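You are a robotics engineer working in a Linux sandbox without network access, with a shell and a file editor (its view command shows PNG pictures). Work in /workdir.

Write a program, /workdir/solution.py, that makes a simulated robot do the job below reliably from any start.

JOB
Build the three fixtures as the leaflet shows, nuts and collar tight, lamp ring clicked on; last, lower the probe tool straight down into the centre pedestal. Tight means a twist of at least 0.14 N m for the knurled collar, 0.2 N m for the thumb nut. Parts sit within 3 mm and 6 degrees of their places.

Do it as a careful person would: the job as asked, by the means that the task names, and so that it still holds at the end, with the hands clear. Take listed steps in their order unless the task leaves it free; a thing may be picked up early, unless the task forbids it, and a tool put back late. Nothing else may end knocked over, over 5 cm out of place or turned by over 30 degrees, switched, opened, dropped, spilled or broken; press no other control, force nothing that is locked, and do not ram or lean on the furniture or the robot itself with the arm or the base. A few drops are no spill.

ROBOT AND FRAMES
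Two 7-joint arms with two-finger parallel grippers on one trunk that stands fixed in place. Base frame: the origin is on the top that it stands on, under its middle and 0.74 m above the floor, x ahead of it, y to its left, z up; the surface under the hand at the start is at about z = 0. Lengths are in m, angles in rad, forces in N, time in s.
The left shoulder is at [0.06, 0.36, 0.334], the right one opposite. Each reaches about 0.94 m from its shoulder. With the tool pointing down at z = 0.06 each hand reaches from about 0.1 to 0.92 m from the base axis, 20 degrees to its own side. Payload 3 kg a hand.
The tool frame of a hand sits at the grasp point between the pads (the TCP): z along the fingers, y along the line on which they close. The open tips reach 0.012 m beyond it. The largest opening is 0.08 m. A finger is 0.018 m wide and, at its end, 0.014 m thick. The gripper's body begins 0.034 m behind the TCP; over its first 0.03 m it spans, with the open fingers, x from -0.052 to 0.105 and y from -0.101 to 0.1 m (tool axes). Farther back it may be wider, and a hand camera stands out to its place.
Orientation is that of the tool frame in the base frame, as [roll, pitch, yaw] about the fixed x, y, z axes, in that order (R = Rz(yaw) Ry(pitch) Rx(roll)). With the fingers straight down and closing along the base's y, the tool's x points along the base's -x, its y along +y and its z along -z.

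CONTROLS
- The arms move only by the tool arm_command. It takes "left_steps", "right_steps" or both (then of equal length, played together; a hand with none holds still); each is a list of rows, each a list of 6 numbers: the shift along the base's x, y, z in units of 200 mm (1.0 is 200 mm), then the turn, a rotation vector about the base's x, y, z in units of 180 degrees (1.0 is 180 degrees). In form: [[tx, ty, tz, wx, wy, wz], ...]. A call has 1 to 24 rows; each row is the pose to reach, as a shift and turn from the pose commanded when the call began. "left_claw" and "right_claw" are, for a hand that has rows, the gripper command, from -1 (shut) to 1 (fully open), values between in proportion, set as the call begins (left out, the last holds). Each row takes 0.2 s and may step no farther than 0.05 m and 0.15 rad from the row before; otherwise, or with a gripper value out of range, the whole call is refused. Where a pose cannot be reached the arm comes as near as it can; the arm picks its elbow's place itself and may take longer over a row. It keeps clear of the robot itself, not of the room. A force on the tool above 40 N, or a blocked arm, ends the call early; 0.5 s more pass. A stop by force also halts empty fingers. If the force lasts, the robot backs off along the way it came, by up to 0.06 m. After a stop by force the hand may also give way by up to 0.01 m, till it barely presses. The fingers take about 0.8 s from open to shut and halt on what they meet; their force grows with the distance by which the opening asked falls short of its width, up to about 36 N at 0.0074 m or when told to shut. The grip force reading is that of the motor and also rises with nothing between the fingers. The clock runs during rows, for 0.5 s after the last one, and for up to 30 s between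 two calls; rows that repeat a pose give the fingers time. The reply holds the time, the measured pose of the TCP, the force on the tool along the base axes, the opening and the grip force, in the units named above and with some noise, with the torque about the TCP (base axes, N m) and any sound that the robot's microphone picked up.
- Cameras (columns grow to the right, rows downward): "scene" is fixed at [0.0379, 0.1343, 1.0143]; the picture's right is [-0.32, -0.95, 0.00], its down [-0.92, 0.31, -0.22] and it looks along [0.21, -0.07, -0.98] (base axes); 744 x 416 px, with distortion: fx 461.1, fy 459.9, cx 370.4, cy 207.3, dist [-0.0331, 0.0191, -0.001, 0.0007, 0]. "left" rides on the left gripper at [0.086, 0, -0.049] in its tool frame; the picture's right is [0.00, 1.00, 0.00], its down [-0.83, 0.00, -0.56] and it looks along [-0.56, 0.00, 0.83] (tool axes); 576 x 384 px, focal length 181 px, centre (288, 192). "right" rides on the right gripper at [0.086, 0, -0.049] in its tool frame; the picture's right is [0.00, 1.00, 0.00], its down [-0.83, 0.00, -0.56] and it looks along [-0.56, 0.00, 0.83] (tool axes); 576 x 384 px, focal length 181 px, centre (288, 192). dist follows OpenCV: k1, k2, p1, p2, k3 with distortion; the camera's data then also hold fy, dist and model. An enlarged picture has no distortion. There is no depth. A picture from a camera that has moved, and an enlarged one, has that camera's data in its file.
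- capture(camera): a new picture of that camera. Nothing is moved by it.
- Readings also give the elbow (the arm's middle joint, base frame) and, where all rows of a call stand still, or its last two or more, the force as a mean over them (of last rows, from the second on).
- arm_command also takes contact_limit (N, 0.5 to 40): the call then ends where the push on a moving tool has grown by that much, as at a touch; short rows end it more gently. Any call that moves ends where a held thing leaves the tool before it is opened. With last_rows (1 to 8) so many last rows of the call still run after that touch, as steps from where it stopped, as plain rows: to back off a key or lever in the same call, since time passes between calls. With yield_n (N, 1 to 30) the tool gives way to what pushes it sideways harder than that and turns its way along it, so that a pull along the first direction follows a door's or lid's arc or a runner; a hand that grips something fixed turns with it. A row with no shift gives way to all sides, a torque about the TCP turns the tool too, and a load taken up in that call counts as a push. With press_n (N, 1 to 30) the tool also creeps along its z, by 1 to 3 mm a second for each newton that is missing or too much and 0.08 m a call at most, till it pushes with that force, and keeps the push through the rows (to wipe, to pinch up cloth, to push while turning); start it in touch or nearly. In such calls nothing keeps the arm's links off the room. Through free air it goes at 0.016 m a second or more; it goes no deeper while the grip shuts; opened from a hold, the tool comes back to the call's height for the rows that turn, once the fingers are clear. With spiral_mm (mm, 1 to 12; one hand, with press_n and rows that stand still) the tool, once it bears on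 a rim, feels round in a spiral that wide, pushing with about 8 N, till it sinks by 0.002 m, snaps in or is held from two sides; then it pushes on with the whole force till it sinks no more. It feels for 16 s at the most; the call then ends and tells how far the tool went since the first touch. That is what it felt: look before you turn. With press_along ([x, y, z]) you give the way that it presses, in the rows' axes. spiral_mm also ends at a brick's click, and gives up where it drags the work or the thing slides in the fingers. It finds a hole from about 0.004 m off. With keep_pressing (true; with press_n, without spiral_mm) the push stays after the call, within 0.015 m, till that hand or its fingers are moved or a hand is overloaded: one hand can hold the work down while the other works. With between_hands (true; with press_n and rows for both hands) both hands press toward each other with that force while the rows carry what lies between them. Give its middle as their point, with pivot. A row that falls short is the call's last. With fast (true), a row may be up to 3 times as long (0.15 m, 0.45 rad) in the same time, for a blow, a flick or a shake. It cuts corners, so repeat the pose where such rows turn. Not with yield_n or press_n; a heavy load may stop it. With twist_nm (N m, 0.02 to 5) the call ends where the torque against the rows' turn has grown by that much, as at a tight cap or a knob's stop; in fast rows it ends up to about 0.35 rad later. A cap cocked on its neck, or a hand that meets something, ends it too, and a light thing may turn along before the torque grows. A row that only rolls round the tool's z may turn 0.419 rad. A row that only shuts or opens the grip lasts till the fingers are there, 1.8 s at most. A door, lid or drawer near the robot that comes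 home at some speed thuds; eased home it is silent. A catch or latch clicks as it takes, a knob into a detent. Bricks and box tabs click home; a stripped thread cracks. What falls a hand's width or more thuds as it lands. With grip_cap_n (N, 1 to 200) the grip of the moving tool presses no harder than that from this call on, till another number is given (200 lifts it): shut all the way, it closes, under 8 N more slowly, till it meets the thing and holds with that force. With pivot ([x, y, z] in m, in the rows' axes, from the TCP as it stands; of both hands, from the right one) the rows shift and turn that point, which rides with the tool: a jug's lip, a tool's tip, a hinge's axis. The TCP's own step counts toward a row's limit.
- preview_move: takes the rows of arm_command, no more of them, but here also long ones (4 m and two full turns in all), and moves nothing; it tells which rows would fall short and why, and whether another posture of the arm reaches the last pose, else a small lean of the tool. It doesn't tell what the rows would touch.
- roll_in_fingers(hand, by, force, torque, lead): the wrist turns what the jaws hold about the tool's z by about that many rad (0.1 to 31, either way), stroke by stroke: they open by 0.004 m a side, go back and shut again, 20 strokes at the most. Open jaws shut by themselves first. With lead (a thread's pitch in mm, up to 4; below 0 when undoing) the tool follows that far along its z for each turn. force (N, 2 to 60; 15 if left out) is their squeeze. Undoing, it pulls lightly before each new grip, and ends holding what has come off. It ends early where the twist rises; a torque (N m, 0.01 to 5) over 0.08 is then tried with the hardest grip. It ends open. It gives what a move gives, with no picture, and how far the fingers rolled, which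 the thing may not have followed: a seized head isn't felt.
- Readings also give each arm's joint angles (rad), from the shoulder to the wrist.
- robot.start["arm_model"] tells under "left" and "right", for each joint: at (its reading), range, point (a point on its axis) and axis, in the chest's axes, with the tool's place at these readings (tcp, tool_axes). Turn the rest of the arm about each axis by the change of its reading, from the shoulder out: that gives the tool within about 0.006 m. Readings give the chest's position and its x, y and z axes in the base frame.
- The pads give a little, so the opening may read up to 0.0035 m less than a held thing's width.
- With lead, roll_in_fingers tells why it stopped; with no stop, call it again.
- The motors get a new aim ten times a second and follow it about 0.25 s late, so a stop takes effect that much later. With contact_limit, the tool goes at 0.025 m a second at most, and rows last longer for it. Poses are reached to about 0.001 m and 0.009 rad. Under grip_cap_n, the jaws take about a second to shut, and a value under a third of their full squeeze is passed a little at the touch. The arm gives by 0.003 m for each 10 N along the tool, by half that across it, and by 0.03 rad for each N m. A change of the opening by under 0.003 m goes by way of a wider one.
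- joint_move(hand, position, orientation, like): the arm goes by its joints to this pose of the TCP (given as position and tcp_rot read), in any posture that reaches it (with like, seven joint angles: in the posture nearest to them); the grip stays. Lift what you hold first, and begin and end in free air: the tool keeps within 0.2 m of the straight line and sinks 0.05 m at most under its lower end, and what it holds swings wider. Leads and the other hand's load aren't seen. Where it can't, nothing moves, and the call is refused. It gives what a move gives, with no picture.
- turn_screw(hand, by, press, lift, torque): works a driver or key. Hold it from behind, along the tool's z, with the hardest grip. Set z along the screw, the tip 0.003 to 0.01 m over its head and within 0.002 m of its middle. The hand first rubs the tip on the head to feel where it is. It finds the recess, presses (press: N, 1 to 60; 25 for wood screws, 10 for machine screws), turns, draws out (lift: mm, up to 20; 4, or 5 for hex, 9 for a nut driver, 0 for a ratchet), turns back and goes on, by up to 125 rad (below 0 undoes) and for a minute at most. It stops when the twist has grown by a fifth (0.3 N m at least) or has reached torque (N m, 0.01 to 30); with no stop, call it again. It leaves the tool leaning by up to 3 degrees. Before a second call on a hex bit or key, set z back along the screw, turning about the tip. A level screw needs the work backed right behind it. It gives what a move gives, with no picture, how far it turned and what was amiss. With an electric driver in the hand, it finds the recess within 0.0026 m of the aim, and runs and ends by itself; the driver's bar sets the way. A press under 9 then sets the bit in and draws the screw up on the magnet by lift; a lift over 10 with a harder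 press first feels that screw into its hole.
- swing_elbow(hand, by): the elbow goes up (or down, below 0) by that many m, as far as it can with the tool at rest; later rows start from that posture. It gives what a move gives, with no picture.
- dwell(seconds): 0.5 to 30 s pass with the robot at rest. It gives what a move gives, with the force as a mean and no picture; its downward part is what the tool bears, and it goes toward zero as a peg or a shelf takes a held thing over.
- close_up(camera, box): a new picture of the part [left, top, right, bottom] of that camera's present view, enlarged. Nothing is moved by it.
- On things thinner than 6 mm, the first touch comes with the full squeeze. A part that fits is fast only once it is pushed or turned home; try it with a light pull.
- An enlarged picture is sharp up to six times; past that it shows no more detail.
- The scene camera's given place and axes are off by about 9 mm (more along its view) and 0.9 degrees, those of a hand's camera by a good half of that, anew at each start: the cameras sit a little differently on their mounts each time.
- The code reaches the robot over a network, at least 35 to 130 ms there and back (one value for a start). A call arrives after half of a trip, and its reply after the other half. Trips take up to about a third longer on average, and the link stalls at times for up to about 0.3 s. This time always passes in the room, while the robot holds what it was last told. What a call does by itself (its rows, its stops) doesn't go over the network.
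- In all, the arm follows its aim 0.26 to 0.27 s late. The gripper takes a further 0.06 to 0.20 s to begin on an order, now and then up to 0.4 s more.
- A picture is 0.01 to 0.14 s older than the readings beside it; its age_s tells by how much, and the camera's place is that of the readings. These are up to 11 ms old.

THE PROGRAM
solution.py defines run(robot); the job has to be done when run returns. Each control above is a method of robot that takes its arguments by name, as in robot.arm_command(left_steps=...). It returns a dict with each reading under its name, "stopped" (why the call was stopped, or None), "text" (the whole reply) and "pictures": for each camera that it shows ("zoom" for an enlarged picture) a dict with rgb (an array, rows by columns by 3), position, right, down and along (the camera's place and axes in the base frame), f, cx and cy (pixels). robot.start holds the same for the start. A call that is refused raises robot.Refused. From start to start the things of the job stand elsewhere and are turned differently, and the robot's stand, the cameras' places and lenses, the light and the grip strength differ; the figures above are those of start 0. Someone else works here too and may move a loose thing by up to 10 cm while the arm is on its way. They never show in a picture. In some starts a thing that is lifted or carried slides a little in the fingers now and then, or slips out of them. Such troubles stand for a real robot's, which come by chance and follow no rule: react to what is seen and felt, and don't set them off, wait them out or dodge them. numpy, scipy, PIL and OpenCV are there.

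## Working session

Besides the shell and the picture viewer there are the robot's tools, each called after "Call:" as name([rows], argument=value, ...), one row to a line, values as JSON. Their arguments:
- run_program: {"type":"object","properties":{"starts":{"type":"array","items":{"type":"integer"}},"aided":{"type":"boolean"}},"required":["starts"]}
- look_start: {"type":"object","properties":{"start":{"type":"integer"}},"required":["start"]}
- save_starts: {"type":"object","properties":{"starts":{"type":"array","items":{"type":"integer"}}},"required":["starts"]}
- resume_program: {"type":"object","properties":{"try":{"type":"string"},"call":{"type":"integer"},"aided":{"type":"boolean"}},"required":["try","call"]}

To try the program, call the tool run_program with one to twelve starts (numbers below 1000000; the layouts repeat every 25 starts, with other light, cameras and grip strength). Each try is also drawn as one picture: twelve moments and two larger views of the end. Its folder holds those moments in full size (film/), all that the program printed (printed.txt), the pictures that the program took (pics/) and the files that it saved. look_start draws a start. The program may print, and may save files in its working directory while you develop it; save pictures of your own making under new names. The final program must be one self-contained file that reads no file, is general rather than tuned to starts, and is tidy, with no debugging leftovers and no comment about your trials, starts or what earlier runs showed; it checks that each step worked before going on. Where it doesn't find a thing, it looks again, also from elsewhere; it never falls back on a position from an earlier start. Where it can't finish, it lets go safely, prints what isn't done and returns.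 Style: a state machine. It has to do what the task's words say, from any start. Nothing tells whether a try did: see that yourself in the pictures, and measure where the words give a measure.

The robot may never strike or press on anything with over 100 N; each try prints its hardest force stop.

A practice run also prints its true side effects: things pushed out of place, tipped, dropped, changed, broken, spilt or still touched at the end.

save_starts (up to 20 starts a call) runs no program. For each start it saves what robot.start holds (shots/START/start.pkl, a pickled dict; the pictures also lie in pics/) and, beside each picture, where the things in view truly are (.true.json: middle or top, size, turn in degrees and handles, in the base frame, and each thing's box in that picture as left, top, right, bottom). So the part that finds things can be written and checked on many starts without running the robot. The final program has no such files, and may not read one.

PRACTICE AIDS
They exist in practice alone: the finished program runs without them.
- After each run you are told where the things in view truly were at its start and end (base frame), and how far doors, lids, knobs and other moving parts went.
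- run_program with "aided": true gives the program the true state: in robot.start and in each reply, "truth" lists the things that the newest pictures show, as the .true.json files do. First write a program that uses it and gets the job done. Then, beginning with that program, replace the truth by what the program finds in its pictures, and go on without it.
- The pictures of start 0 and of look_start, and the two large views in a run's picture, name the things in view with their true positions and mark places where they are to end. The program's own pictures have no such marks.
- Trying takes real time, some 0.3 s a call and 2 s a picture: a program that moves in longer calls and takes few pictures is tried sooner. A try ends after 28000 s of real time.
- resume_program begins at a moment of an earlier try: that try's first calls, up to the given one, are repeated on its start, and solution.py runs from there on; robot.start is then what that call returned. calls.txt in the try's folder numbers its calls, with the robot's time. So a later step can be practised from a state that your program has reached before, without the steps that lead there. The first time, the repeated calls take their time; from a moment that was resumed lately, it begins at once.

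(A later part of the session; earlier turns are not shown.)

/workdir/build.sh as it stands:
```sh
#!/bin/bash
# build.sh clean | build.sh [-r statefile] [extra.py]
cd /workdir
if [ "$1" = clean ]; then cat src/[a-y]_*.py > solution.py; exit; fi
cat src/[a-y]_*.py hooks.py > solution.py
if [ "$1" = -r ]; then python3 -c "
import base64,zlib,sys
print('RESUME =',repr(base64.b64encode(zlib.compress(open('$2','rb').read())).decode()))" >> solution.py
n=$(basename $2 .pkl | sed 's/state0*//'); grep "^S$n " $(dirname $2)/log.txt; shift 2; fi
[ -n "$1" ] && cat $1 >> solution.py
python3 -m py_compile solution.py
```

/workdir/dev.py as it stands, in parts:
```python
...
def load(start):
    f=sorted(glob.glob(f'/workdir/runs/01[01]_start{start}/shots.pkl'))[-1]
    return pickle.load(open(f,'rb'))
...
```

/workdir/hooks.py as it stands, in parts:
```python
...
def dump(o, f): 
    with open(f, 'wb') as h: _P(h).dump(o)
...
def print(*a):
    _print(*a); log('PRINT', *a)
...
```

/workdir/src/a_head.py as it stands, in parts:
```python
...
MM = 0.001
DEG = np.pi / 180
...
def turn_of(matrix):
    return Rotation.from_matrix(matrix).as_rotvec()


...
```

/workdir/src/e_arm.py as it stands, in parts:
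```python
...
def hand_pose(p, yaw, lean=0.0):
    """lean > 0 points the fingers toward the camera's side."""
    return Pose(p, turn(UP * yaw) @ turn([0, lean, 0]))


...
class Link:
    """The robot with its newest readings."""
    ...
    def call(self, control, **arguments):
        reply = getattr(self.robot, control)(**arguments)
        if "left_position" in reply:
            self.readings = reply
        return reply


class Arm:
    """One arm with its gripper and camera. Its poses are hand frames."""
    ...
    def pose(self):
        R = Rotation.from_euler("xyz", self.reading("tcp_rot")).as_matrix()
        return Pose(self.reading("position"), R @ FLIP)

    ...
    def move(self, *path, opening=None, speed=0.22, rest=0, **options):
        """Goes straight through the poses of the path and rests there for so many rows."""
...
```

```bash
cd /workdir; cut -c1-330 runs/015_start3/log.txt | sed -n '1,200p' | sed 's/ yaw / y/; s/ tilt / t/'; tail -3 runs/015_start3/calls.txt
```

```text
S1 #0 SURVEY rotary base real 0 
   #1 t2 l9   -> (374.80 270.20 286.10 y0.2 t20.0) o80.1 F[0.4, 0.7, -0.2] T[0.0, 0.02, 0.02] left joints allow a turn about the tool's z of: [4.887, -2.793]
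   #7 t6 r11   -> (373.00 -270.80 284.10 y0.1 t20.1) o79.8 F[-0.5, 0.6, -0.2] T[0.03, -0.04, 0.03] right joints allow a turn about the tool's z of: [2.793, -4.887]
S2 #12 CALIBRATE rotary base real 13 
   #13 t11 r5   -> (360.80 -480.30 283.20 y0.1 t0.3) o79.8 F[0.0, -0.6, 0.3] T[0.01, 0.0, -0.02] right joints allow a turn about the tool's z of: [3.316, -4.189]
   #14 t12 r1   -> (359.90 -480.20 280.90 y0.1 t0.3) o79.8 F[-0.6, 0.0, 0.0] T[0.0, 0.0, 0.03] right joints allow a turn about the tool's z of: [3.316, -4.189]
   #15 t15 l11   -> (308.20 69.80 115.50 y0.4 t0.4) o80.1 F[0.3, -0.2, 0.1] T[0.02, -0.01, 0.03] left joints allow a turn about the tool's z of: [4.363, -1.222]
   #17 t17 l6   -> (311.50 -49.80 115.50 y-8.3 t0.4) o80.1 F[-0.2, 0.4, -1.0] T[-0.03, 0.0, -0.02] left joints allow a turn about the tool's z of: [5.236, -1.047]
   #19 t21 l16   -> (309.30 -48.30 117.30 y-108.7 t0.5) o80.1 F[-0.3, 0.0, 0.3] T[0.03, 0.0, -0.01] left joints allow a turn about the tool's z of: [3.491, -2.793]
   #21 t25 l16   -> (308.80 -50.40 116.20 y151.3 t0.1) o80.1 F[-0.6, 0.5, 0.6] T[-0.02, -0.02, -0.02] left joints allow a turn about the tool's z of: [1.745, -4.538]
   #23 t28 l14   -> (309.70 -169.60 116.20 y-124.9 t0.2) o80.1 F[0.1, -0.2, 0.2] T[-0.03, -0.05, -0.01] left joints allow a turn about the tool's z of: [3.316, -3.665]
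   #25 t31 l2   -> (310.20 -168.90 195.40 y-124.9 t0.2) o80.1 F[-0.3, 0.6, 0.6] T[-0.02, 0.01, -0.01] left joints allow a turn about the tool's z of: [3.316, -2.967]
   #26 t33 l4   -> (309.40 -169.50 281.30 y-124.9 t0.2) o80.1 F[0.0, 0.8, -0.4] T[-0.05, 0.01, 0.0] left joints allow a turn about the tool's z of: [3.142, -2.967]
   #27 t37 l21   -> (360.40 482.10 279.30 y0.1 t0.2) o80.1 F[0.0, -0.1, 0.0] T[0.02, -0.04, 0.03] left joints allow a turn about the tool's z of: [4.189, -3.316]
   #28 t41 r13   -> (309.10 -169.10 117.70 y-13.0 t0.3) o79.8 F[-0.5, -0.8, -1.0] T[0.01, 0.02, 0.0] right joints allow a turn about the tool's z of: [1.92, -5.061]
   #30 t42 r6   -> (310.10 -49.40 115.70 y1.0 t0.1) o79.8 F[0.0, -0.8, 0.4] T[0.01, -0.03, 0.02] right joints allow a turn about the tool's z of: [1.047, -4.538]
   #32 t46 r16   -> (310.90 -52.10 116.90 y101.2 t0.1) o79.8 F[-1.0, 0.4, -0.5] T[-0.01, 0.01, 0.02] right joints allow a turn about the tool's z of: [2.793, -2.793]
   #34 t50 r16   -> (309.70 -49.70 116.10 y-158.9 t0.1) o79.8 F[0.3, -0.1, -0.3] T[0.04, -0.01, -0.02] right joints allow a turn about the tool's z of: [4.538, -1.047]
   #36 t54 r14   -> (309.20 69.40 116.70 y119.7 t0.3) o79.8 F[0.5, 0.0, -0.1] T[0.03, 0.0, 0.03] right joints allow a turn about the tool's z of: [3.142, -3.316]
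   #38 t57 r2   -> (310.20 70.30 195.60 y119.8 t0.3) o79.8 F[-0.7, 0.2, -0.9] T[-0.01, 0.03, 0.01] right joints allow a turn about the tool's z of: [2.967, -2.618]
S3 #38 MAP rotary base real 59 
     base plate (309.76 -50.33 1.52 y-90.0 t0.0)
     leaflet (496.60 17.93 1.65 y-87.3 t63.0)
     parts rack (404.79 224.77 0.10 y-90.0 t0.1)
     chrome barrel (404.82 287.76 4.12 y-90.0 t0.1)
     brass core (404.81 245.76 4.10 y-90.0 t0.1)
     spring contact (404.79 203.76 4.09 y-90.0 t0.1)
     pedestal barrel (404.77 161.76 4.08 y-90.0 t0.1)
     tool rack (405.84 -324.72 0.03 y-89.8 t0.0)
     probe tool (405.66 -268.73 14.54 y-89.8 t0.0)
     key tool (405.83 -324.73 25.53 y-89.8 t0.0)
     stylus tool (406.02 -380.73 12.02 y-89.8 t0.0)
     first thumb nut (484.71 379.10 0.00 y0.0 t0.0)
     second thumb nut (464.41 -376.88 0.01 y0.0 t0.0)
     blue ring (234.23 193.28 -0.05 y-0.2 t0.0)
     lamp ring (297.40 405.69 -0.00 y0.0 t0.0)
     reader housing (337.32 -327.42 0.04 y-101.2 t0.0)
     pedestal block (319.02 -467.80 0.06 y-73.2 t0.1)
     nest base (249.85 -305.95 0.09 y-97.5 t0.0)
     rotary base (134.55 96.95 0.04 y-124.0 t0.0)
     steel plate (322.48 256.37 -1.91 y85.8 t5.9)
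     plate stand (330.91 211.96 -0.01 y90.1 t0.0)
     green cell (422.79 374.12 -0.01 y-0.0 t0.0)
     knurled collar (226.02 260.36 0.03 y-0.0 t0.0)
S4 #38 NEXT_STEP rotary base real 97 
S5 #38 PLAN rotary base real 97 
   #39 t88 r4   -> (309.00 69.10 280.50 y119.8 t0.3) o79.8 F[-0.1, 0.3, -0.6] T[-0.03, -0.01, -0.01] right joints allow a turn about the tool's z of: [3.142, -2.443]
   #40 t92 r17   -> (358.30 -480.00 279.90 y-0.2 t0.2) o79.8 F[-0.2, 0.0, -0.5] T[-0.01, -0.01, -0.03] right joints allow a turn about the tool's z of: [3.316, -4.189]
   #41 preview left hand would fall short: row 16, 20 (row 16: the arm would meet the robot's body; short by 0.011 m and 0.0 rad; another posture of the arm reaches 
   #42 preview ok
S6 #42 APPROACH rotary base real 122 right grip (0.00 0.00 14.00 y180.0 t0.0) w52 goal (309.69 67.77 13.52 yaw -90.0 tilt 0.0) final
   #43 t97 r20  {'right_claw': 0.5} -> (135.20 98.70 279.00 y56.2 t0.5) o60.0 F[0.8, 0.8, -0.6] T[0.02, 0.01, -0.03] right joints allow a turn about the tool's z of: [2.094, -4.014]
   #44 t99 r7  {'right_claw': 0.5} -> (136.50 98.10 61.00 y56.2 t0.4) o60.0 F[-0.1, -0.5, 0.4] T[-0.01, -0.01, 0.0] right joints allow a turn about the tool's z of: [2.094, -4.887]
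  FIT1 refine rotary base sup 0.95 n306 d=[1.54 1.18 0.38] (136.09 98.13 0.43 y-123.6 t0.2)
  FIT2 refine rotary base sup 0.58 n305 d=[1.5  1.12 0.29] (136.05 98.08 0.33 y56.3 t0.2)
S7 #45 GRASP rotary base real 129 
   #46 t101 r2   -> (136.10 96.60 31.90 y56.2 t0.4) o60.0 F[-0.6, 0.4, 0.0] T[-0.01, 0.03, -0.02] right joints allow a turn about the tool's z of: [2.269, -4.887]
   #47 t102 r2   -> (136.10 98.00 31.60 y56.4 t0.1) o60.0 F[-0.7, -0.5, -1.0] T[0.0, 0.06, 0.01] right joints allow a turn about the tool's z of: [2.094, -4.887]
   #48 t103 r1  {'contact_limit': 6} -> (136.10 96.40 14.50 y56.4 t0.1) o60.0 F[-0.1, 0.0, 0.5] T[0.03, -0.05, -0.02] right joints allow a turn about the tool's z of: [1.571, -4.887]
   #49 t104 r2   -> (135.20 98.40 13.20 y56.4 t0.1) o60.0 F[-0.5, 0.8, -0.1] T[-0.01, -0.04, -0.02] right joints allow a turn about the tool's z of: [1.571, -4.887]
   #50 t105 r2   -> (136.00 98.20 14.40 y56.4 t0.6) o60.0 F[0.2, -0.3, -0.5] T[0.02, 0.0, 0.03] right joints allow a turn about the tool's z of: [1.571, -4.887]
   #51 t106 r2   -> (135.90 98.30 15.40 y56.4 t0.3) o60.0 F[-0.1, -0.2, -0.5] T[0.0, -0.01, 0.0] right joints allow a turn about the tool's z of: [1.571, -4.887]
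   #52 t107 r2   -> (135.90 98.30 13.80 y56.4 t0.1) o60.0 F[0.7, -0.4, -0.1] T[0.03, -0.03, 0.0] right joints allow a turn about the tool's z of: [1.571, -4.887]
   #53 t108 r2   -> (136.00 98.20 14.10 y56.1 t0.3) o60.0 F[-1.1, 0.4, -0.2] T[0.0, -0.01, -0.02] right joints allow a turn about the tool's z of: [1.571, -4.887]
   #54 t110 r1  {'right_claw': -1.0} -> (136.00 98.20 14.10 y56.1 t0.4) o51.5 F[0.3, -0.4, 0.4] T[0.02, 0.03, 0.02] right joints allow a turn about the tool's z of: [1.571, -4.887]
S8 #54 CARRY rotary base real 139 
   #55 t111 r3   -> (134.60 97.90 67.90 y56.0 t0.3) o51.5 F[-0.1, -0.2, -0.6] T[0.0, -0.02, -0.02] right joints allow a turn about the tool's z of: [2.094, -4.887]
   #56 t113 r7   -> (311.90 69.00 69.70 y89.9 t0.2) o51.5 F[-0.1, -0.2, -0.5] T[0.02, 0.01, -0.02] right joints allow a turn about the tool's z of: [3.316, -3.84]
S9 #56 ALIGN rotary base real 144 
  FIT3 in_hand rotary base sup 0.89 n187 d=[0.01 0.03 0.36] (311.33 69.54 56.15 y-90.1 t0.2)
S10 #57 INSERT rotary base real 145 
   #58 t115 r3   -> (309.40 66.10 52.50 y90.3 t0.1) o51.5 F[0.2, 1.1, -0.2] T[-0.01, -0.04, -0.01] right joints allow a turn about the tool's z of: [3.316, -3.84]
   #59 t116 r2   -> (309.70 67.50 53.00 y89.9 t0.1) o51.5 F[0.1, -0.1, -0.7] T[-0.02, 0.02, -0.02] right joints allow a turn about the tool's z of: [3.316, -3.84]
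   #60 t117 r2   -> (310.70 67.50 53.10 y89.8 t0.2) o51.5 F[0.3, 0.5, 0.0] T[0.02, 0.01, -0.01] right joints allow a turn about the tool's z of: [3.316, -3.84]
   #61 t118 r2   -> (309.70 67.00 54.00 y90.3 t0.4) o51.5 F[0.3, 0.3, -0.1] T[0.01, -0.01, 0.02] right joints allow a turn about the tool's z of: [3.316, -3.84]
   #62 t119 r2   -> (310.60 67.10 52.80 y89.8 t0.1) o51.5 F[-0.3, -0.2, -0.6] T[0.03, 0.03, 0.0] right joints allow a turn about the tool's z of: [3.316, -3.84]
   #63 t120 r2   -> (309.80 67.10 53.70 y90.3 t0.1) o51.5 F[0.0, 0.5, -0.7] T[-0.02, -0.01, -0.04] right joints allow a turn about the tool's z of: [3.316, -3.84]
   #64 t121 r1  {'contact_limit': 5} -> (309.60 67.90 39.10 y90.4 t0.2) o51.5 F[0.9, 1.4, -0.6] T[0.02, -0.01, 0.01] right joints allow a turn about the tool's z of: [3.316, -3.84] | stopped in row 1 (right hand): the force on the tool changed by as much as was asked; the commanded pose now lies on the row's line, as far 
S11 #64 RELEASE rotary base real 157 height 12.27
   #65 t122 r1  {'right_claw': 0.5} -> (309.60 67.00 39.20 y90.1 t0.3) o59.5 F[0.6, 0.9, -0.4] T[0.01, 0.02, 0.0] right joints allow a turn about the tool's z of: [3.316, -3.84]
   #66 t124 r5   -> (308.10 67.90 84.60 y90.1 t0.3) o59.5 F[0.2, 0.0, -0.1] T[0.0, -0.03, 0.0] right joints allow a turn about the tool's z of: [3.316, -3.84]
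S12 #66 CHECK rotary base real 159 
  FIT4 refine rotary base sup 0.33 n301 d=[ 3.48 -3.74 -0.02] (312.74 64.57 25.77 y-90.1 t0.0)
S13 #67 NEXT_STEP pedestal block real 161 
S14 #67 PLAN pedestal block real 161 
   #68 preview ok
S15 #68 APPROACH pedestal block real 163 right grip (0.00 -11.00 30.00 y90.0 t0.0) w27 goal (320.76 -50.32 13.52 yaw -90.0 tilt 0.0) final
   #69 t126 r2   -> (309.70 68.40 108.10 y90.1 t0.4) o59.5 F[-0.4, 0.5, 0.2] T[0.0, 0.01, 0.02] right joints allow a turn about the tool's z of: [2.443, -3.84]
   #70 t131 r18  {'right_claw': -0.13} -> (307.40 -470.80 109.10 y16.7 t0.3) o34.3 F[-0.3, 0.1, 1.1] T[0.02, 0.03, 0.01] right joints allow a turn about the tool's z of: [3.665, -2.094]
   #71 t132 r3  {'right_claw': -0.13} -> (310.20 -471.40 76.20 y16.8 t0.2) o34.3 F[0.0, -0.3, -0.4] T[0.01, 0.0, 0.01] right joints allow a turn about the tool's z of: [3.665, -2.269]
  FIT5 refine pedestal block sup 0.85 n415 d=[-0.18  0.66  0.29] (318.85 -467.14 0.35 y-73.5 t0.1)
  FIT6 refine pedestal block sup 0.45 n409 d=[0.03 0.67 0.18] (319.05 -467.12 0.23 y105.9 t0.1)
S16 #72 GRASP pedestal block real 170 
   #73 t135 r2   -> (307.10 -471.30 54.50 y16.7 t0.5) o34.3 F[0.0, 1.0, -0.1] T[-0.03, 0.04, -0.01] right joints allow a turn about the tool's z of: [3.665, -2.094]
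   #74 t136 r2   -> (308.10 -470.40 54.40 y16.2 t0.3) o34.3 F[0.9, 0.2, 0.3] T[0.02, -0.01, 0.01] right joints allow a turn about the tool's z of: [3.665, -2.269]
   #75 t137 r2   -> (309.00 -470.20 54.30 y16.7 t0.3) o34.3 F[0.4, 0.4, 0.7] T[0.01, 0.0, 0.0] right joints allow a turn about the tool's z of: [3.665, -2.094]
   #76 t138 r2   -> (308.00 -470.10 55.40 y16.6 t0.1) o34.3 F[0.2, 0.5, 0.0] T[0.02, -0.03, -0.02] right joints allow a turn about the tool's z of: [3.665, -2.269]
   #77 t140 r1  {'contact_limit': 6} -> (308.50 -469.20 30.30 y16.6 t0.1) o34.3 F[0.4, -0.1, -0.1] T[0.02, 0.02, 0.01] right joints allow a turn about the tool's z of: [3.84, -1.745]
   #78 t141 r2   -> (308.00 -471.20 30.30 y16.6 t0.1) o34.3 F[-0.6, 0.5, -0.7] T[0.03, -0.02, 0.0] right joints allow a turn about the tool's z of: [3.84, -1.745]
   #79 t142 r2   -> (308.20 -470.20 30.50 y16.6 t0.1) o34.3 F[0.0, 0.2, 0.0] T[0.02, 0.0, 0.04] right joints allow a turn about the tool's z of: [3.84, -1.745]
   #80 t143 r1  {'right_claw': -1.0} -> (308.20 -470.20 30.40 y16.6 t0.1) o26.8 F[0.0, 0.2, 0.6] T[-0.03, 0.03, -0.01] right joints allow a turn about the tool's z of: [3.84, -1.745]
S17 #80 CARRY pedestal block real 177 
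   #81 t144 r5   -> (309.20 -469.30 129.60 y16.5 t0.2) o26.8 F[0.4, 0.5, -0.2] T[0.01, 0.02, 0.03] right joints allow a turn about the tool's z of: [3.491, -2.094]
   #82 t148 r13   -> (308.30 -50.20 125.80 y0.2 t0.2) o26.8 F[0.1, 0.2, -1.7] T[0.0, -0.01, 0.05] right joints allow a turn about the tool's z of: [0.349, -4.363]
   #83 t149 r4   -> (309.80 -50.60 71.30 y-0.4 t0.2) o26.8 F[-0.2, 0.6, -1.9] T[0.0, 0.01, 0.03] right joints allow a turn about the tool's z of: [0.175, -4.363]
S18 #83 ALIGN pedestal block real 185 
  FIT7 in_hand pedestal block sup 0.82 n283 d=[-0.04  0.19  0.22] (320.95 -50.68 41.22 y-90.4 t0.4)
S19 #84 INSERT pedestal block real 186 
   #85 t151 r3   -> (309.70 -50.30 55.50 y0.2 t0.9) o26.8 F[-0.9, -0.3, -0.3] T[0.04, 0.0, -0.04] right joints allow a turn about the tool's z of: [0.349, -4.363]
   #86 t152 r2   -> (309.90 -50.20 55.30 y0.2 t0.2) o26.8 F[-0.1, -0.6, -0.3] T[-0.02, -0.01, 0.0] right joints allow a turn about the tool's z of: [0.349, -4.363]
   #87 t153 r2   -> (309.60 -50.30 55.10 y-0.3 t0.9) o26.8 F[0.1, -0.7, 0.1] T[0.01, 0.01, 0.01] right joints allow a turn about the tool's z of: [0.349, -4.363]
   #88 t154 r2   -> (309.70 -51.20 54.80 y0.2 t0.7) o26.8 F[0.3, -0.6, -0.4] T[0.0, 0.01, 0.01] right joints allow a turn about the tool's z of: [0.349, -4.363]
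   #89 t155 r2   -> (309.90 -50.40 54.80 y0.2 t0.9) o26.8 F[-0.8, 0.9, -0.9] T[-0.01, 0.0, 0.02] right joints allow a turn about the tool's z of: [0.349, -4.363]
   #90 t156 r2   -> (308.80 -51.20 54.50 y-0.3 t0.9) o26.8 F[0.1, -0.3, -0.2] T[0.02, -0.02, 0.02] right joints allow a turn about the tool's z of: [0.349, -4.363]
   #91 t157 r1  {'contact_limit': 5} -> (308.70 -50.80 52.20 y-0.4 t0.8) o26.8 F[-0.7, 0.4, 0.6] T[0.0, 0.02, -0.01] right joints allow a turn about the tool's z of: [0.349, -4.189] | stopped in row 1 (right hand): the force on the tool changed by as much as was asked; the commanded pose now lies on the row's line, as far
   #92 t160 r3  {'press_n': 8, 'spiral_mm': 2} -> (310.70 -50.50 42.30 y0.8 t0.6) o26.8 F[-0.6, -0.1, 0.8] T[-0.02, -0.02, -0.03] right joints allow a turn about the tool's z of: [0.524, -4.189] | the right tool went since the first touch: [0.0007, -0.0001, -0.0084] | stopped in row 3 (right hand): it sank and bears again
S20 #92 RELEASE pedestal block real 197 height -1.04
   #93 t161 r1  {'right_claw': -0.13} -> (310.70 -50.50 42.20 y0.8 t0.6) o35.1 F[0.2, -0.5, -0.9] T[-0.01, -0.01, -0.01] right joints allow a turn about the tool's z of: [0.524, -4.189]
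   #94 t163 r5   -> (310.80 -51.20 87.40 y0.8 t0.6) o35.1 F[-0.1, -0.5, 0.9] T[0.01, 0.0, 0.0] right joints allow a turn about the tool's z of: [0.873, -4.189]
S21 #94 CHECK pedestal block real 199 
  FIT8 refine pedestal block sup 0.81 n350 d=[0.45 0.07 0.2 ] (322.06 -49.83 12.67 y-88.9 t0.2)
S22 #95 NEXT_STEP nest base real 200 
S23 #95 PLAN nest base real 200 
   #96 t166 r9   -> (310.00 -53.10 282.80 y0.8 t0.7) o35.1 F[0.4, 0.0, 0.3] T[0.01, 0.01, -0.01] right joints allow a turn about the tool's z of: [1.92, -4.363]
   #97 t169 r12   -> (361.00 -478.20 276.30 y0.0 t0.2) o35.1 F[-0.1, -1.3, -0.3] T[0.01, -0.03, -0.01] right joints allow a turn about the tool's z of: [3.316, -4.189]
   #98 preview left hand would fall short: row 15, 16, 17, 18, 19, 20, 21 (row 15: the arm would meet the other arm; short by 0.008 m and 0.017 rad; another posture 
   #99 preview ok
S24 #99 APPROACH nest base real 207 right grip (0.00 0.00 15.27 y180.0 t35.0) w52 goal (315.00 -500.00 0.00 yaw -90.0 tilt 0.0) STAGE
   #100 t174 r13  {'right_claw': 0.495} -> (271.40 -125.40 277.30 y82.9 t35.5) o60.1 F[1.0, -0.3, -0.6] T[0.01, 0.02, -0.04] right joints allow a turn about the tool's z of: [1.396, -3.142]
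   #101 t176 r9  {'right_claw': 0.495} -> (253.60 -281.00 52.10 y82.5 t34.6) o60.1 F[-0.3, -0.3, -0.8] T[-0.01, 0.0, -0.01] right joints allow a turn about the tool's z of: [2.618, -3.316]
  FIT9 refine nest base sup 0.92 n246 d=[-0.68  0.51  0.24] (249.18 -305.45 0.33 y-97.7 t0.1)
  FIT10 refine nest base sup 0.68 n246 d=[-0.68  0.47  0.19] (249.17 -305.48 0.27 y82.3 t0.0)
S25 #102 GRASP nest base real 212 
   #103 t178 r2   -> (250.30 -295.60 28.00 y82.5 t35.1) o60.1 F[0.2, -0.2, 0.4] T[0.01, 0.0, 0.01] right joints allow a turn about the tool's z of: [2.618, -3.491]
   #104 t179 r2   -> (251.30 -297.80 27.70 y81.9 t35.1) o60.1 F[-0.1, 0.8, -0.3] T[0.01, -0.01, 0.01] right joints allow a turn about the tool's z of: [2.618, -3.491]
   #105 t180 r2   -> (250.30 -297.60 27.90 y82.5 t34.6) o60.1 F[-0.2, -0.1, 1.1] T[-0.01, -0.03, -0.03] right joints allow a turn about the tool's z of: [2.618, -3.491]
   #106 t181 r2   -> (250.30 -296.40 27.90 y82.4 t35.1) o60.1 F[-0.1, -0.1, 0.6] T[0.01, 0.02, 0.01] right joints allow a turn about the tool's z of: [2.618, -3.491]
   #107 t182 r1  {'contact_limit': 6} -> (248.10 -304.90 16.10 y82.5 t35.1) o60.1 F[-0.3, -0.3, -0.7] T[0.03, -0.01, 0.0] right joints allow a turn about the tool's z of: [2.793, -3.491]
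   #108 t184 r2   -> (250.10 -306.30 15.20 y82.0 t35.1) o60.1 F[0.6, 0.3, 0.5] T[0.02, 0.01, 0.01] right joints allow a turn about the tool's z of: [2.793, -3.491]
   #109 t185 r2   -> (249.40 -306.10 15.60 y82.5 t34.6) o60.1 F[-0.4, -0.4, 0.2] T[0.02, 0.03, 0.01] right joints allow a turn about the tool's z of: [2.793, -3.491]
   #110 t186 r2   -> (248.70 -305.00 15.60 y82.5 t35.1) o60.1 F[-0.4, -0.2, -0.6] T[-0.02, 0.03, -0.02] right joints allow a turn about the tool's z of: [2.793, -3.491]
   #111 t187 r2   -> (248.70 -305.00 15.50 y82.5 t35.1) o60.1 F[-0.2, 0.6, 1.0] T[-0.01, 0.01, -0.01] right joints allow a turn about the tool's z of: [2.793, -3.491]
   #112 t188 r2   -> (249.80 -306.10 15.50 y82.0 t34.5) o60.1 F[-0.4, 1.2, -0.7] T[0.01, -0.01, -0.02] right joints allow a turn about the tool's z of: [2.793, -3.491]
   #113 t189 r1  {'right_claw': -1.0} -> (249.70 -306.20 15.40 y82.0 t34.6) o51.6 F[0.4, -0.4, 0.6] T[0.01, 0.03, 0.0] right joints allow a turn about the tool's z of: [2.793, -3.491]
S26 #113 CARRY nest base real 219 
   #114 t191 r5   -> (257.10 -252.90 96.90 y82.0 t34.7) o51.6 F[0.5, -0.2, -0.1] T[-0.01, 0.01, -0.03] right joints allow a turn about the tool's z of: [3.491, -3.316]
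   #115 t193 r6   -> (315.60 -449.80 95.40 y90.0 t34.9) o51.6 F[-0.7, 0.4, -0.6] T[-0.03, 0.0, 0.0] right joints allow a turn about the tool's z of: [0.349, -1.396]
   #116 t195 r5   -> (316.90 -497.40 21.80 y90.2 t35.1) o51.6 F[-0.9, -0.3, -1.0] T[0.01, -0.01, -0.01] right joints allow a turn about the tool's z of: [6.109, -1.047]
   #117 t196 r1  {'contact_limit': 3} -> (314.90 -500.50 16.50 y90.2 t35.2) o51.6 F[-0.5, 0.2, -0.7] T[0.01, 0.02, 0.01] right joints allow a turn about the tool's z of: [6.109, -1.047] | stopped in row 1 (right hand): the force on the tool changed by as much as was asked; the commanded pose now lies on the row's line, as
S27 #117 RELEASE nest base real 226 height 1.27
   #118 t198 r1  {'right_claw': 0.495} -> (314.80 -499.60 16.20 y90.1 t35.3) o59.5 F[-0.1, -0.4, 0.7] T[0.02, 0.0, -0.03] right joints allow a turn about the tool's z of: [6.109, -1.047]
   #119 t200 r5   -> (314.50 -474.90 52.30 y90.0 t35.1) o59.5 F[0.2, 0.1, -0.4] T[0.0, -0.03, -0.01] right joints allow a turn about the tool's z of: [4.363, -1.745]
S28 #119 CHECK nest base real 229 
  FIT11 refine nest base sup 0.98 n246 d=[ 0.19  1.05 -0.11] (314.84 -499.26 1.16 y-89.6 t0.1)
S29 #120 PLAN nest base real 230 
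   #121 preview ok
S30 #121 APPROACH nest base real 231 right grip (0.00 0.00 14.00 y180.0 t0.0) w52 goal (309.83 -172.43 13.52 yaw -90.0 tilt 0.0) final
   #122 t202 r1   -> (314.70 -469.10 60.20 y90.0 t35.1) o59.5 F[-0.1, -0.6, -1.5] T[0.02, 0.0, 0.04] right joints allow a turn about the tool's z of: [4.363, -1.571]
   #123 t204 r8  {'right_claw': 0.495} -> (314.80 -499.20 60.10 y90.7 t0.1) o59.5 F[0.3, 0.1, 0.4] T[-0.03, 0.0, 0.01] right joints allow a turn about the tool's z of: [5.061, -1.222]
  FIT12 refine nest base sup 0.96 n278 d=[-0.08 -0.64 -0.14] (314.76 -499.91 1.02 y-89.4 t0.0)
  FIT13 refine nest base sup 0.72 n278 d=[-0.09 -0.44 -0.19] (314.76 -499.71 0.97 y90.6 t0.2)
S31 #124 GRASP nest base real 235 
   #125 t206 r2   -> (314.10 -499.80 29.00 y90.6 t0.1) o59.5 F[-0.3, 0.1, -0.1] T[0.01, 0.01, 0.01] right joints allow a turn about the tool's z of: [5.236, -0.349]
   #126 t207 r2   -> (315.00 -500.10 29.30 y90.2 t0.1) o59.5 F[-0.1, -0.2, -0.3] T[0.02, 0.01, 0.01] right joints allow a turn about the tool's z of: [5.236, -0.524]
   #127 t208 r2   -> (315.10 -500.10 28.20 y90.6 t0.1) o59.5 F[-0.5, -0.2, -0.2] T[-0.02, 0.02, 0.05] right joints allow a turn about the tool's z of: [5.236, -0.349]
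   #128 t209 r1  {'contact_limit': 6} -> (313.90 -499.70 13.30 y90.7 t0.4) o59.5 F[0.3, 0.4, 0.2] T[0.0, -0.03, -0.03] right joints allow a turn about the tool's z of: [5.236, -0.349]
   #129 t210 r2   -> (314.90 -501.10 15.50 y90.7 t0.1) o59.5 F[0.6, 1.0, 0.1] T[0.03, 0.01, 0.0] right joints allow a turn about the tool's z of: [5.236, -0.349]
   #130 t211 r2   -> (314.70 -500.00 15.30 y90.7 t0.1) o59.5 F[-0.5, 0.3, -0.1] T[0.03, 0.01, 0.04] right joints allow a turn about the tool's z of: [5.236, -0.349]
   #131 t212 r2   -> (314.70 -500.00 15.30 y90.2 t0.1) o59.5 F[0.8, 0.3, 0.7] T[-0.01, -0.01, -0.01] right joints allow a turn about the tool's z of: [5.236, -0.524]
   #132 t213 r2   -> (314.80 -499.50 14.80 y90.7 t0.1) o59.5 F[0.0, -0.7, -0.5] T[-0.04, 0.01, 0.01] right joints allow a turn about the tool's z of: [5.236, -0.349]
   #133 t214 r2   -> (314.80 -499.50 14.80 y90.7 t0.1) o59.5 F[0.0, 0.1, -0.3] T[0.03, -0.02, 0.0] right joints allow a turn about the tool's z of: [5.236, -0.349]
   #134 t216 r1  {'right_claw': -1.0} -> (315.00 -499.50 14.60 y90.4 t0.2) o51.3 F[-0.1, 0.6, -0.1] T[0.02, 0.0, -0.01] right joints allow a turn about the tool's z of: [5.236, -0.349]
S32 #134 CARRY nest base real 242 
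   #135 t217 r5   -> (315.60 -498.80 119.20 y90.4 t0.1) o50.9 F[0.4, -0.5, 0.3] T[-0.03, -0.02, 0.02] right joints allow a turn about the tool's z of: [4.887, -1.047]
   #136 t220 r9   -> (308.60 -173.00 114.90 y90.1 t0.2) o50.9 F[0.2, 0.0, -1.1] T[-0.02, -0.02, 0.01] right joints allow a turn about the tool's z of: [3.84, -2.443]
   #137 t221 r4   -> (312.30 -174.60 69.40 y90.1 t0.2) o50.9 F[-0.2, 0.4, -0.3] T[0.02, -0.02, 0.04] right joints allow a turn about the tool's z of: [3.84, -1.745]
S33 #137 ALIGN nest base real 248 
  FIT14 in_hand nest base sup 0.94 n163 d=[ 0.2  -0.45 -0.14] (312.15 -174.60 55.82 y-90.0 t0.3)
S34 #138 INSERT nest base real 249 
   #139 t223 r3   -> (308.70 -171.20 54.30 y90.1 t0.3) o50.9 F[0.6, 0.9, -0.4] T[-0.01, -0.01, 0.01] right joints allow a turn about the tool's z of: [3.84, -1.745]
   #140 t224 r2   -> (310.40 -172.30 55.20 y90.1 t0.2) o50.9 F[-0.3, 0.0, -0.6] T[0.0, -0.01, 0.01] right joints allow a turn about the tool's z of: [3.84, -1.745]
   #141 t225 r2   -> (310.50 -172.50 55.00 y90.1 t0.6) o50.9 F[-1.0, -0.9, -0.3] T[0.0, 0.02, -0.01] right joints allow a turn about the tool's z of: [3.84, -1.745]
   #142 t226 r2   -> (310.50 -172.40 54.80 y90.2 t0.2) o50.9 F[-0.3, 0.7, -1.0] T[-0.01, -0.01, 0.01] right joints allow a turn about the tool's z of: [3.84, -1.745]
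   #143 t227 r2   -> (310.20 -171.50 54.60 y89.6 t0.3) o50.9 F[-0.4, -0.5, -0.1] T[0.03, -0.03, 0.01] right joints allow a turn about the tool's z of: [3.84, -1.745]
   #144 t228 r2   -> (310.10 -173.10 54.20 y90.1 t0.6) o50.9 F[-0.9, 0.0, -0.1] T[0.0, 0.03, -0.02] right joints allow a turn about the tool's z of: [3.84, -2.269]
   #145 t229 r1  {'contact_limit': 5} -> (310.40 -172.20 47.40 y90.1 t0.8) o50.9 F[-0.4, 1.0, -1.1] T[0.01, -0.03, -0.05] right joints allow a turn about the tool's z of: [4.014, -1.571] | stopped in row 1 (right hand): the force on the tool changed by as much as was asked; the commanded pose now lies on the row's line, a
S35 #145 RELEASE nest base real 256 height 20.16
   #146 t230 r1  {'right_claw': 0.495} -> (310.30 -173.30 47.30 y90.1 t0.6) o59.9 F[0.6, -0.1, 0.6] T[-0.01, 0.0, -0.02] right joints allow a turn about the tool's z of: [4.014, -1.571]
   #147 t232 r5   -> (310.80 -173.40 92.70 y90.1 t0.6) o59.9 F[0.2, 1.0, 0.7] T[-0.02, -0.04, 0.01] right joints allow a turn about the tool's z of: [3.84, -2.443]
S36 #147 CHECK nest base real 257 
  FIT15 refine nest base sup 0.42 n278 d=[-1.69 -2.93 -0.04] (308.42 -175.00 33.64 y-86.8 t0.0)
S37 #148 NEXT_STEP first thumb nut real 259 
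S38 #148 PLAN first thumb nut real 259 
S39 #148 GIVE_UP first thumb nut real 260 
PRINT Stopped: no way to grip it
PRINT Not done: first thumb nut, second thumb nut, chrome barrel, steel plate, brass core, blue ring, spring contact, green cell, pedestal barrel, knurled collar, lamp ring, reader housing, key tool, stylus tool, probe tool
146 230.5 s arm_command
147 232.1 s arm_command
148 232.1 s close_up
```

```bash
cd /workdir; cat > x.py <<'E'
def run(robot):
    link=Link(robot); a=Arm(link,'left'); out=[]
    P0=hand_pose((0.31,0.08,0.10),-50*DEG)
    a.move(P0,rest=3)
    cmd=np.zeros(3)
    def go(tag,d,rows=1,w=(0,0,0),**k):
        nonlocal cmd
        cmd=cmd+d
        r=link.call('arm_command',left_steps=[[*(np.array(d)*MM/0.2),*(np.array(w)/180)]]*rows,**k)
        out.append((tag,cmd.copy(),a.pose.p,turn_of(a.pose.R@P0.R.T),np.array(r['left_joint angles']),r['clock']))
    for i in range(3): go('zero',(0,0,0))
    link.call('dwell',seconds=3); go('zero',(0,0,0))
    for ax in (0,1,2):
        e=np.eye(3)[ax]
        for s in (1,-1):
            for i in range(5): go('step',0.2*s*e)
    for i in range(3):
        go('up',(0,0,8)); go('down',(0,0,-8))
    for dx in ((0.4,0),(0,0.4),(-0.4,0),(0,-0.4)):
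        go('up',(*dx,8)); go('down',(0,0,-8))
    for i in range(5): go('cl',(0,0,-5),contact_limit=5)
    pickle.dump(out,open('out.pkl','wb'))
E
./build.sh x.py
```

```text
(no output)
```

Call:
run_program(starts=[3])

```text
start 3: the program ran to its end; ended at 49 s after 55 calls; force stops 0; side effects: none; picture: runs/016_start3/film.png
truly, at the start (base frame, m): rotary base middle [0.136, 0.098, 0.009], turned -124.0 degrees; steel plate middle [0.323, 0.257, 0.004], turned -94.0 degrees; chrome barrel middle [0.405, 0.288, 0.022], turned -90.0 degrees; blue ring middle [0.234, 0.194, 0.005], turned -59.0 degrees; brass core middle [0.405, 0.246, 0.02], turned -90.0 degrees; trial key tool middle [0.405, -0.325, 0.056], turned -90.0 degrees; pedestal block middle [0.318, -0.467, 0.02], turned -74.0 degrees; green cell middle [0.422, 0.374, 0.013], turned -102.0 degrees; spring contact middle [0.405, 0.204, 0.024], turned -90.0 degrees; pedestal barrel middle [0.405, 0.162, 0.035], turned -90.0 degrees; trial probe tool middle [0.405, -0.269, 0.047], turned -90.0 degrees; nest base middle [0.249, -0.306, 0.006], turned -98.0 degrees; reader housing middle [0.337, -0.328, 0.007], turned -101.0 degrees; trial stylus tool middle [0.405, -0.381, 0.047], turned -90.0 degrees; knurled collar middle [0.226, 0.26, 0.007], turned -88.0 degrees; lamp ring middle [0.297, 0.406, 0.005], turned -109.0 degrees
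truly, at the end (base frame, m): rotary base middle [0.136, 0.098, 0.009], turned -124.0 degrees; steel plate middle [0.323, 0.257, 0.004], turned -94.0 degrees; chrome barrel middle [0.405, 0.288, 0.022], turned -90.0 degrees; blue ring middle [0.234, 0.194, 0.005], turned -59.0 degrees; brass core middle [0.405, 0.246, 0.02], turned -90.0 degrees; trial key tool middle [0.405, -0.325, 0.056], turned -90.0 degrees; pedestal block middle [0.318, -0.467, 0.02], turned -74.0 degrees; green cell middle [0.422, 0.374, 0.013], turned -102.0 degrees; spring contact middle [0.405, 0.204, 0.024], turned -90.0 degrees; pedestal barrel middle [0.405, 0.162, 0.035], turned -90.0 degrees; trial probe tool middle [0.405, -0.269, 0.047], turned -90.0 degrees; nest base middle [0.249, -0.306, 0.006], turned -98.0 degrees; reader housing middle [0.337, -0.328, 0.007], turned -101.0 degrees; trial stylus tool middle [0.405, -0.381, 0.047], turned -90.0 degrees; knurled collar middle [0.226, 0.26, 0.007], turned -88.0 degrees; lamp ring middle [0.297, 0.406, 0.005], turned -109.0 degrees
```

```bash
cd /workdir; python3 - <<'E'
import pickle,glob,numpy as np
np.set_printoptions(precision=1,suppress=True,linewidth=200)
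o=pickle.load(open(sorted(glob.glob('runs/*/out.pkl'))[-1],'rb'))
q0=o[0][4]
for t,c,p,w,q,cl in o: print(t,c,'err',p*1000-[310,80,100]-c,np.round(w*1000).astype(int),np.round((q-q0)*1000).astype(int))
E
```

```text
zero [0. 0. 0.] err [-0.9  1.5 -0.3] [0 0 2] [0 0 0 0 0 0 0]
zero [0. 0. 0.] err [-0.9  1.5 -0.4] [0 0 2] [0 0 0 0 0 0 0]
zero [0. 0. 0.] err [-0.9  1.5 -0.4] [0 0 2] [0 0 0 0 0 0 0]
zero [0. 0. 0.] err [-0.9  1.5 -0.4] [0 0 2] [0 0 0 0 0 0 0]
step [0.2 0.  0. ] err [-0.2  1.5 -0.4] [0 0 2] [ 0  1 -2 -3 -4  0  0]
step [0.4 0.  0. ] err [-0.4  1.5 -0.4] [0 0 2] [ 0  1  0 -3 -4  0  0]
step [0.6 0.  0. ] err [-0.6  1.5 -0.4] [0 0 2] [ 0  1  0 -3 -4  0  0]
step [0.8 0.  0. ] err [-0.8  1.5 -0.4] [0 0 2] [ 0  1  0 -3 -4  0  0]
step [1. 0. 0.] err [ 0.1  0.2 -0.7] [0 0 2] [ 0  5 -2 -7 -7  2  4]
step [0.8 0.  0. ] err [ 0.3  0.2 -0.7] [0 0 2] [ 0  5 -2 -7 -7  2  4]
step [0.6 0.  0. ] err [-0.5  0.3 -0.6] [0 0 2] [ 0  3  0 -5 -6  0  4]
step [0.4 0.  0. ] err [-0.3  0.3 -0.6] [0 0 2] [ 0  3  0 -5 -6  0  4]
step [0.2 0.  0. ] err [-0.1  0.3 -0.6] [0 0 2] [ 0  3  0 -5 -6  0  4]
step [0. 0. 0.] err [ 0.1  0.3 -0.6] [0 0 2] [ 0  3  0 -5 -6  0  4]
step [0.  0.2 0. ] err [ 0.1  0.1 -0.6] [0 0 2] [ 0  3  0 -5 -6  0  4]
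step [0.  0.4 0. ] err [ 0.1 -0.1 -0.6] [0 0 2] [ 0  3  0 -5 -6  0  4]
step [0.  0.6 0. ] err [ 0.1 -0.3 -0.6] [0 0 2] [ 0  3  0 -5 -6  0  4]
step [0.  0.8 0. ] err [ 0.1 -0.5 -0.6] [0 0 2] [ 0  3  0 -5 -6  0  4]
step [0. 1. 0.] err [1.1 0.2 0.4] [0 0 2] [-2  0 -2 -5  0  4 -3]
step [0.  0.8 0. ] err [1.  0.3 0.3] [0 0 2] [-2  0 -2 -5  0  4 -3]
step [0.  0.6 0. ] err [1.1 0.5 0.4] [0 0 2] [-2  0 -2 -5  0  4 -3]
step [0.  0.4 0. ] err [ 0.9 -0.2  0.2] [0 0 2] [ 0  1  0 -7 -2  5  0]
step [0.  0.2 0. ] err [0.9 0.1 0.2] [0 0 2] [ 0  1  0 -7 -2  5  0]
step [0. 0. 0.] err [0.9 0.2 0.2] [0 0 2] [ 0  1  0 -7 -2  5  0]
step [0.  0.  0.2] err [0.9 0.2 0. ] [0 0 2] [ 0  1  0 -7 -2  5  0]
step [0.  0.  0.4] err [ 0.9  0.2 -0.2] [0 0 2] [ 0  1  0 -7 -2  5  0]
step [0.  0.  0.6] err [ 0.9  0.2 -0.4] [0 0 2] [ 0  1  0 -7 -2  5  0]
step [0.  0.  0.8] err [-0.1  0.3 -0.4] [0 0 2] [ 0  0  0 -5  0  4  0]
step [0. 0. 1.] err [-0.   0.2  0.4] [0 0 2] [ 0 -4  2 -5  5  7 -3]
step [0.  0.  0.8] err [-0.1  0.3  0.5] [0 0 2] [ 0 -4  2 -5  5  7 -3]
step [0.  0.  0.6] err [-0.   0.3  0.7] [0 0 2] [ 0 -4  2 -5  5  7 -3]
step [0.  0.  0.4] err [ 0.1  0.2 -0.4] [0 0 3] [ 0  0  0 -5  0  4  0]
step [0.  0.  0.2] err [ 0.1  0.1 -0.1] [0 0 1] [ 0  0  0 -5  0  4  0]
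step [0. 0. 0.] err [0.1 0.1 0.1] [0 0 1] [ 0  0  0 -5  0  4  0]
up [0. 0. 8.] err [-0.1  0.3 -0.1] [0 0 1] [  3 -30   7  -2  40  28 -29]
down [0. 0. 0.] err [-0.   0.1  0.3] [0 0 3] [ 0  0  2 -5  0  4  0]
up [0. 0. 8.] err [-0.  -0.3  0.1] [0 0 2] [  1 -30   9  -3  40  30 -28]
down [0. 0. 0.] err [ 0.4 -0.6 -0.4] [0 0 4] [-2  5  2 -8 -7  4  7]
up [0. 0. 8.] err [ 0.2 -0.4  0.3] [0 0 2] [  0 -30  11  -5  38  30 -28]
down [0. 0. 0.] err [-0.5 -0.5  0.5] [0 0 3] [-2  0  5 -5  0  5  4]
up [0.4 0.  8. ] err [-1.   0.5  1.1] [-1 -2  1] [  0 -35  12   0  47  32 -33]
down [0.4 0.  0. ] err [-0.9  0.4  0.1] [0 0 3] [-6  0  7 -3  0  4  2]
up [0.4 0.4 8. ] err [ 0.1  0.  -0.4] [0 0 2] [ -4 -28  12  -3  38  28 -28]
down [0.4 0.4 0. ] err [ 0.6 -0.1 -0.1] [0 0 3] [-7  3  5 -7 -6  4  2]
up [0.  0.4 8. ] err [-0.  -0.3  0.1] [0 0 1] [ -4 -32  16  -3  41  30 -29]
down [0.  0.4 0. ] err [ 0.1 -0.4 -0.5] [0 0 4] [-7  3  7 -5 -7  2  5]
up [0. 0. 8.] err [-0.3 -0.  -0.5] [0 0 2] [ -6 -28  16  -3  38  28 -28]
down [0. 0. 0.] err [-0.   0.1  0. ] [0 0 3] [-9  1  9 -5 -6  4  5]
cl [ 0.  0. -5.] err [0.3 0.6 0.2] [0 0 1] [ -9  21   2  -7 -34 -14  23]
cl [  0.   0. -10.] err [-0.3 -0.1  0. ] [0 0 1] [ -7  43  -7 -10 -68 -29  49]
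cl [  0.   0. -15.] err [-0.4 -0.  -0.6] [0 0 3] [  -2   64  -21  -12 -102  -45   74]
cl [  0.   0. -20.] err [-0.2 -0.3  0.4] [0 0 1] [   3   82  -33  -15 -133  -59   96]
cl [  0.   0. -25.] err [ 0.4  0.1 -0.2] [0 0 1] [  14  104  -54  -21 -170  -75  121]
```

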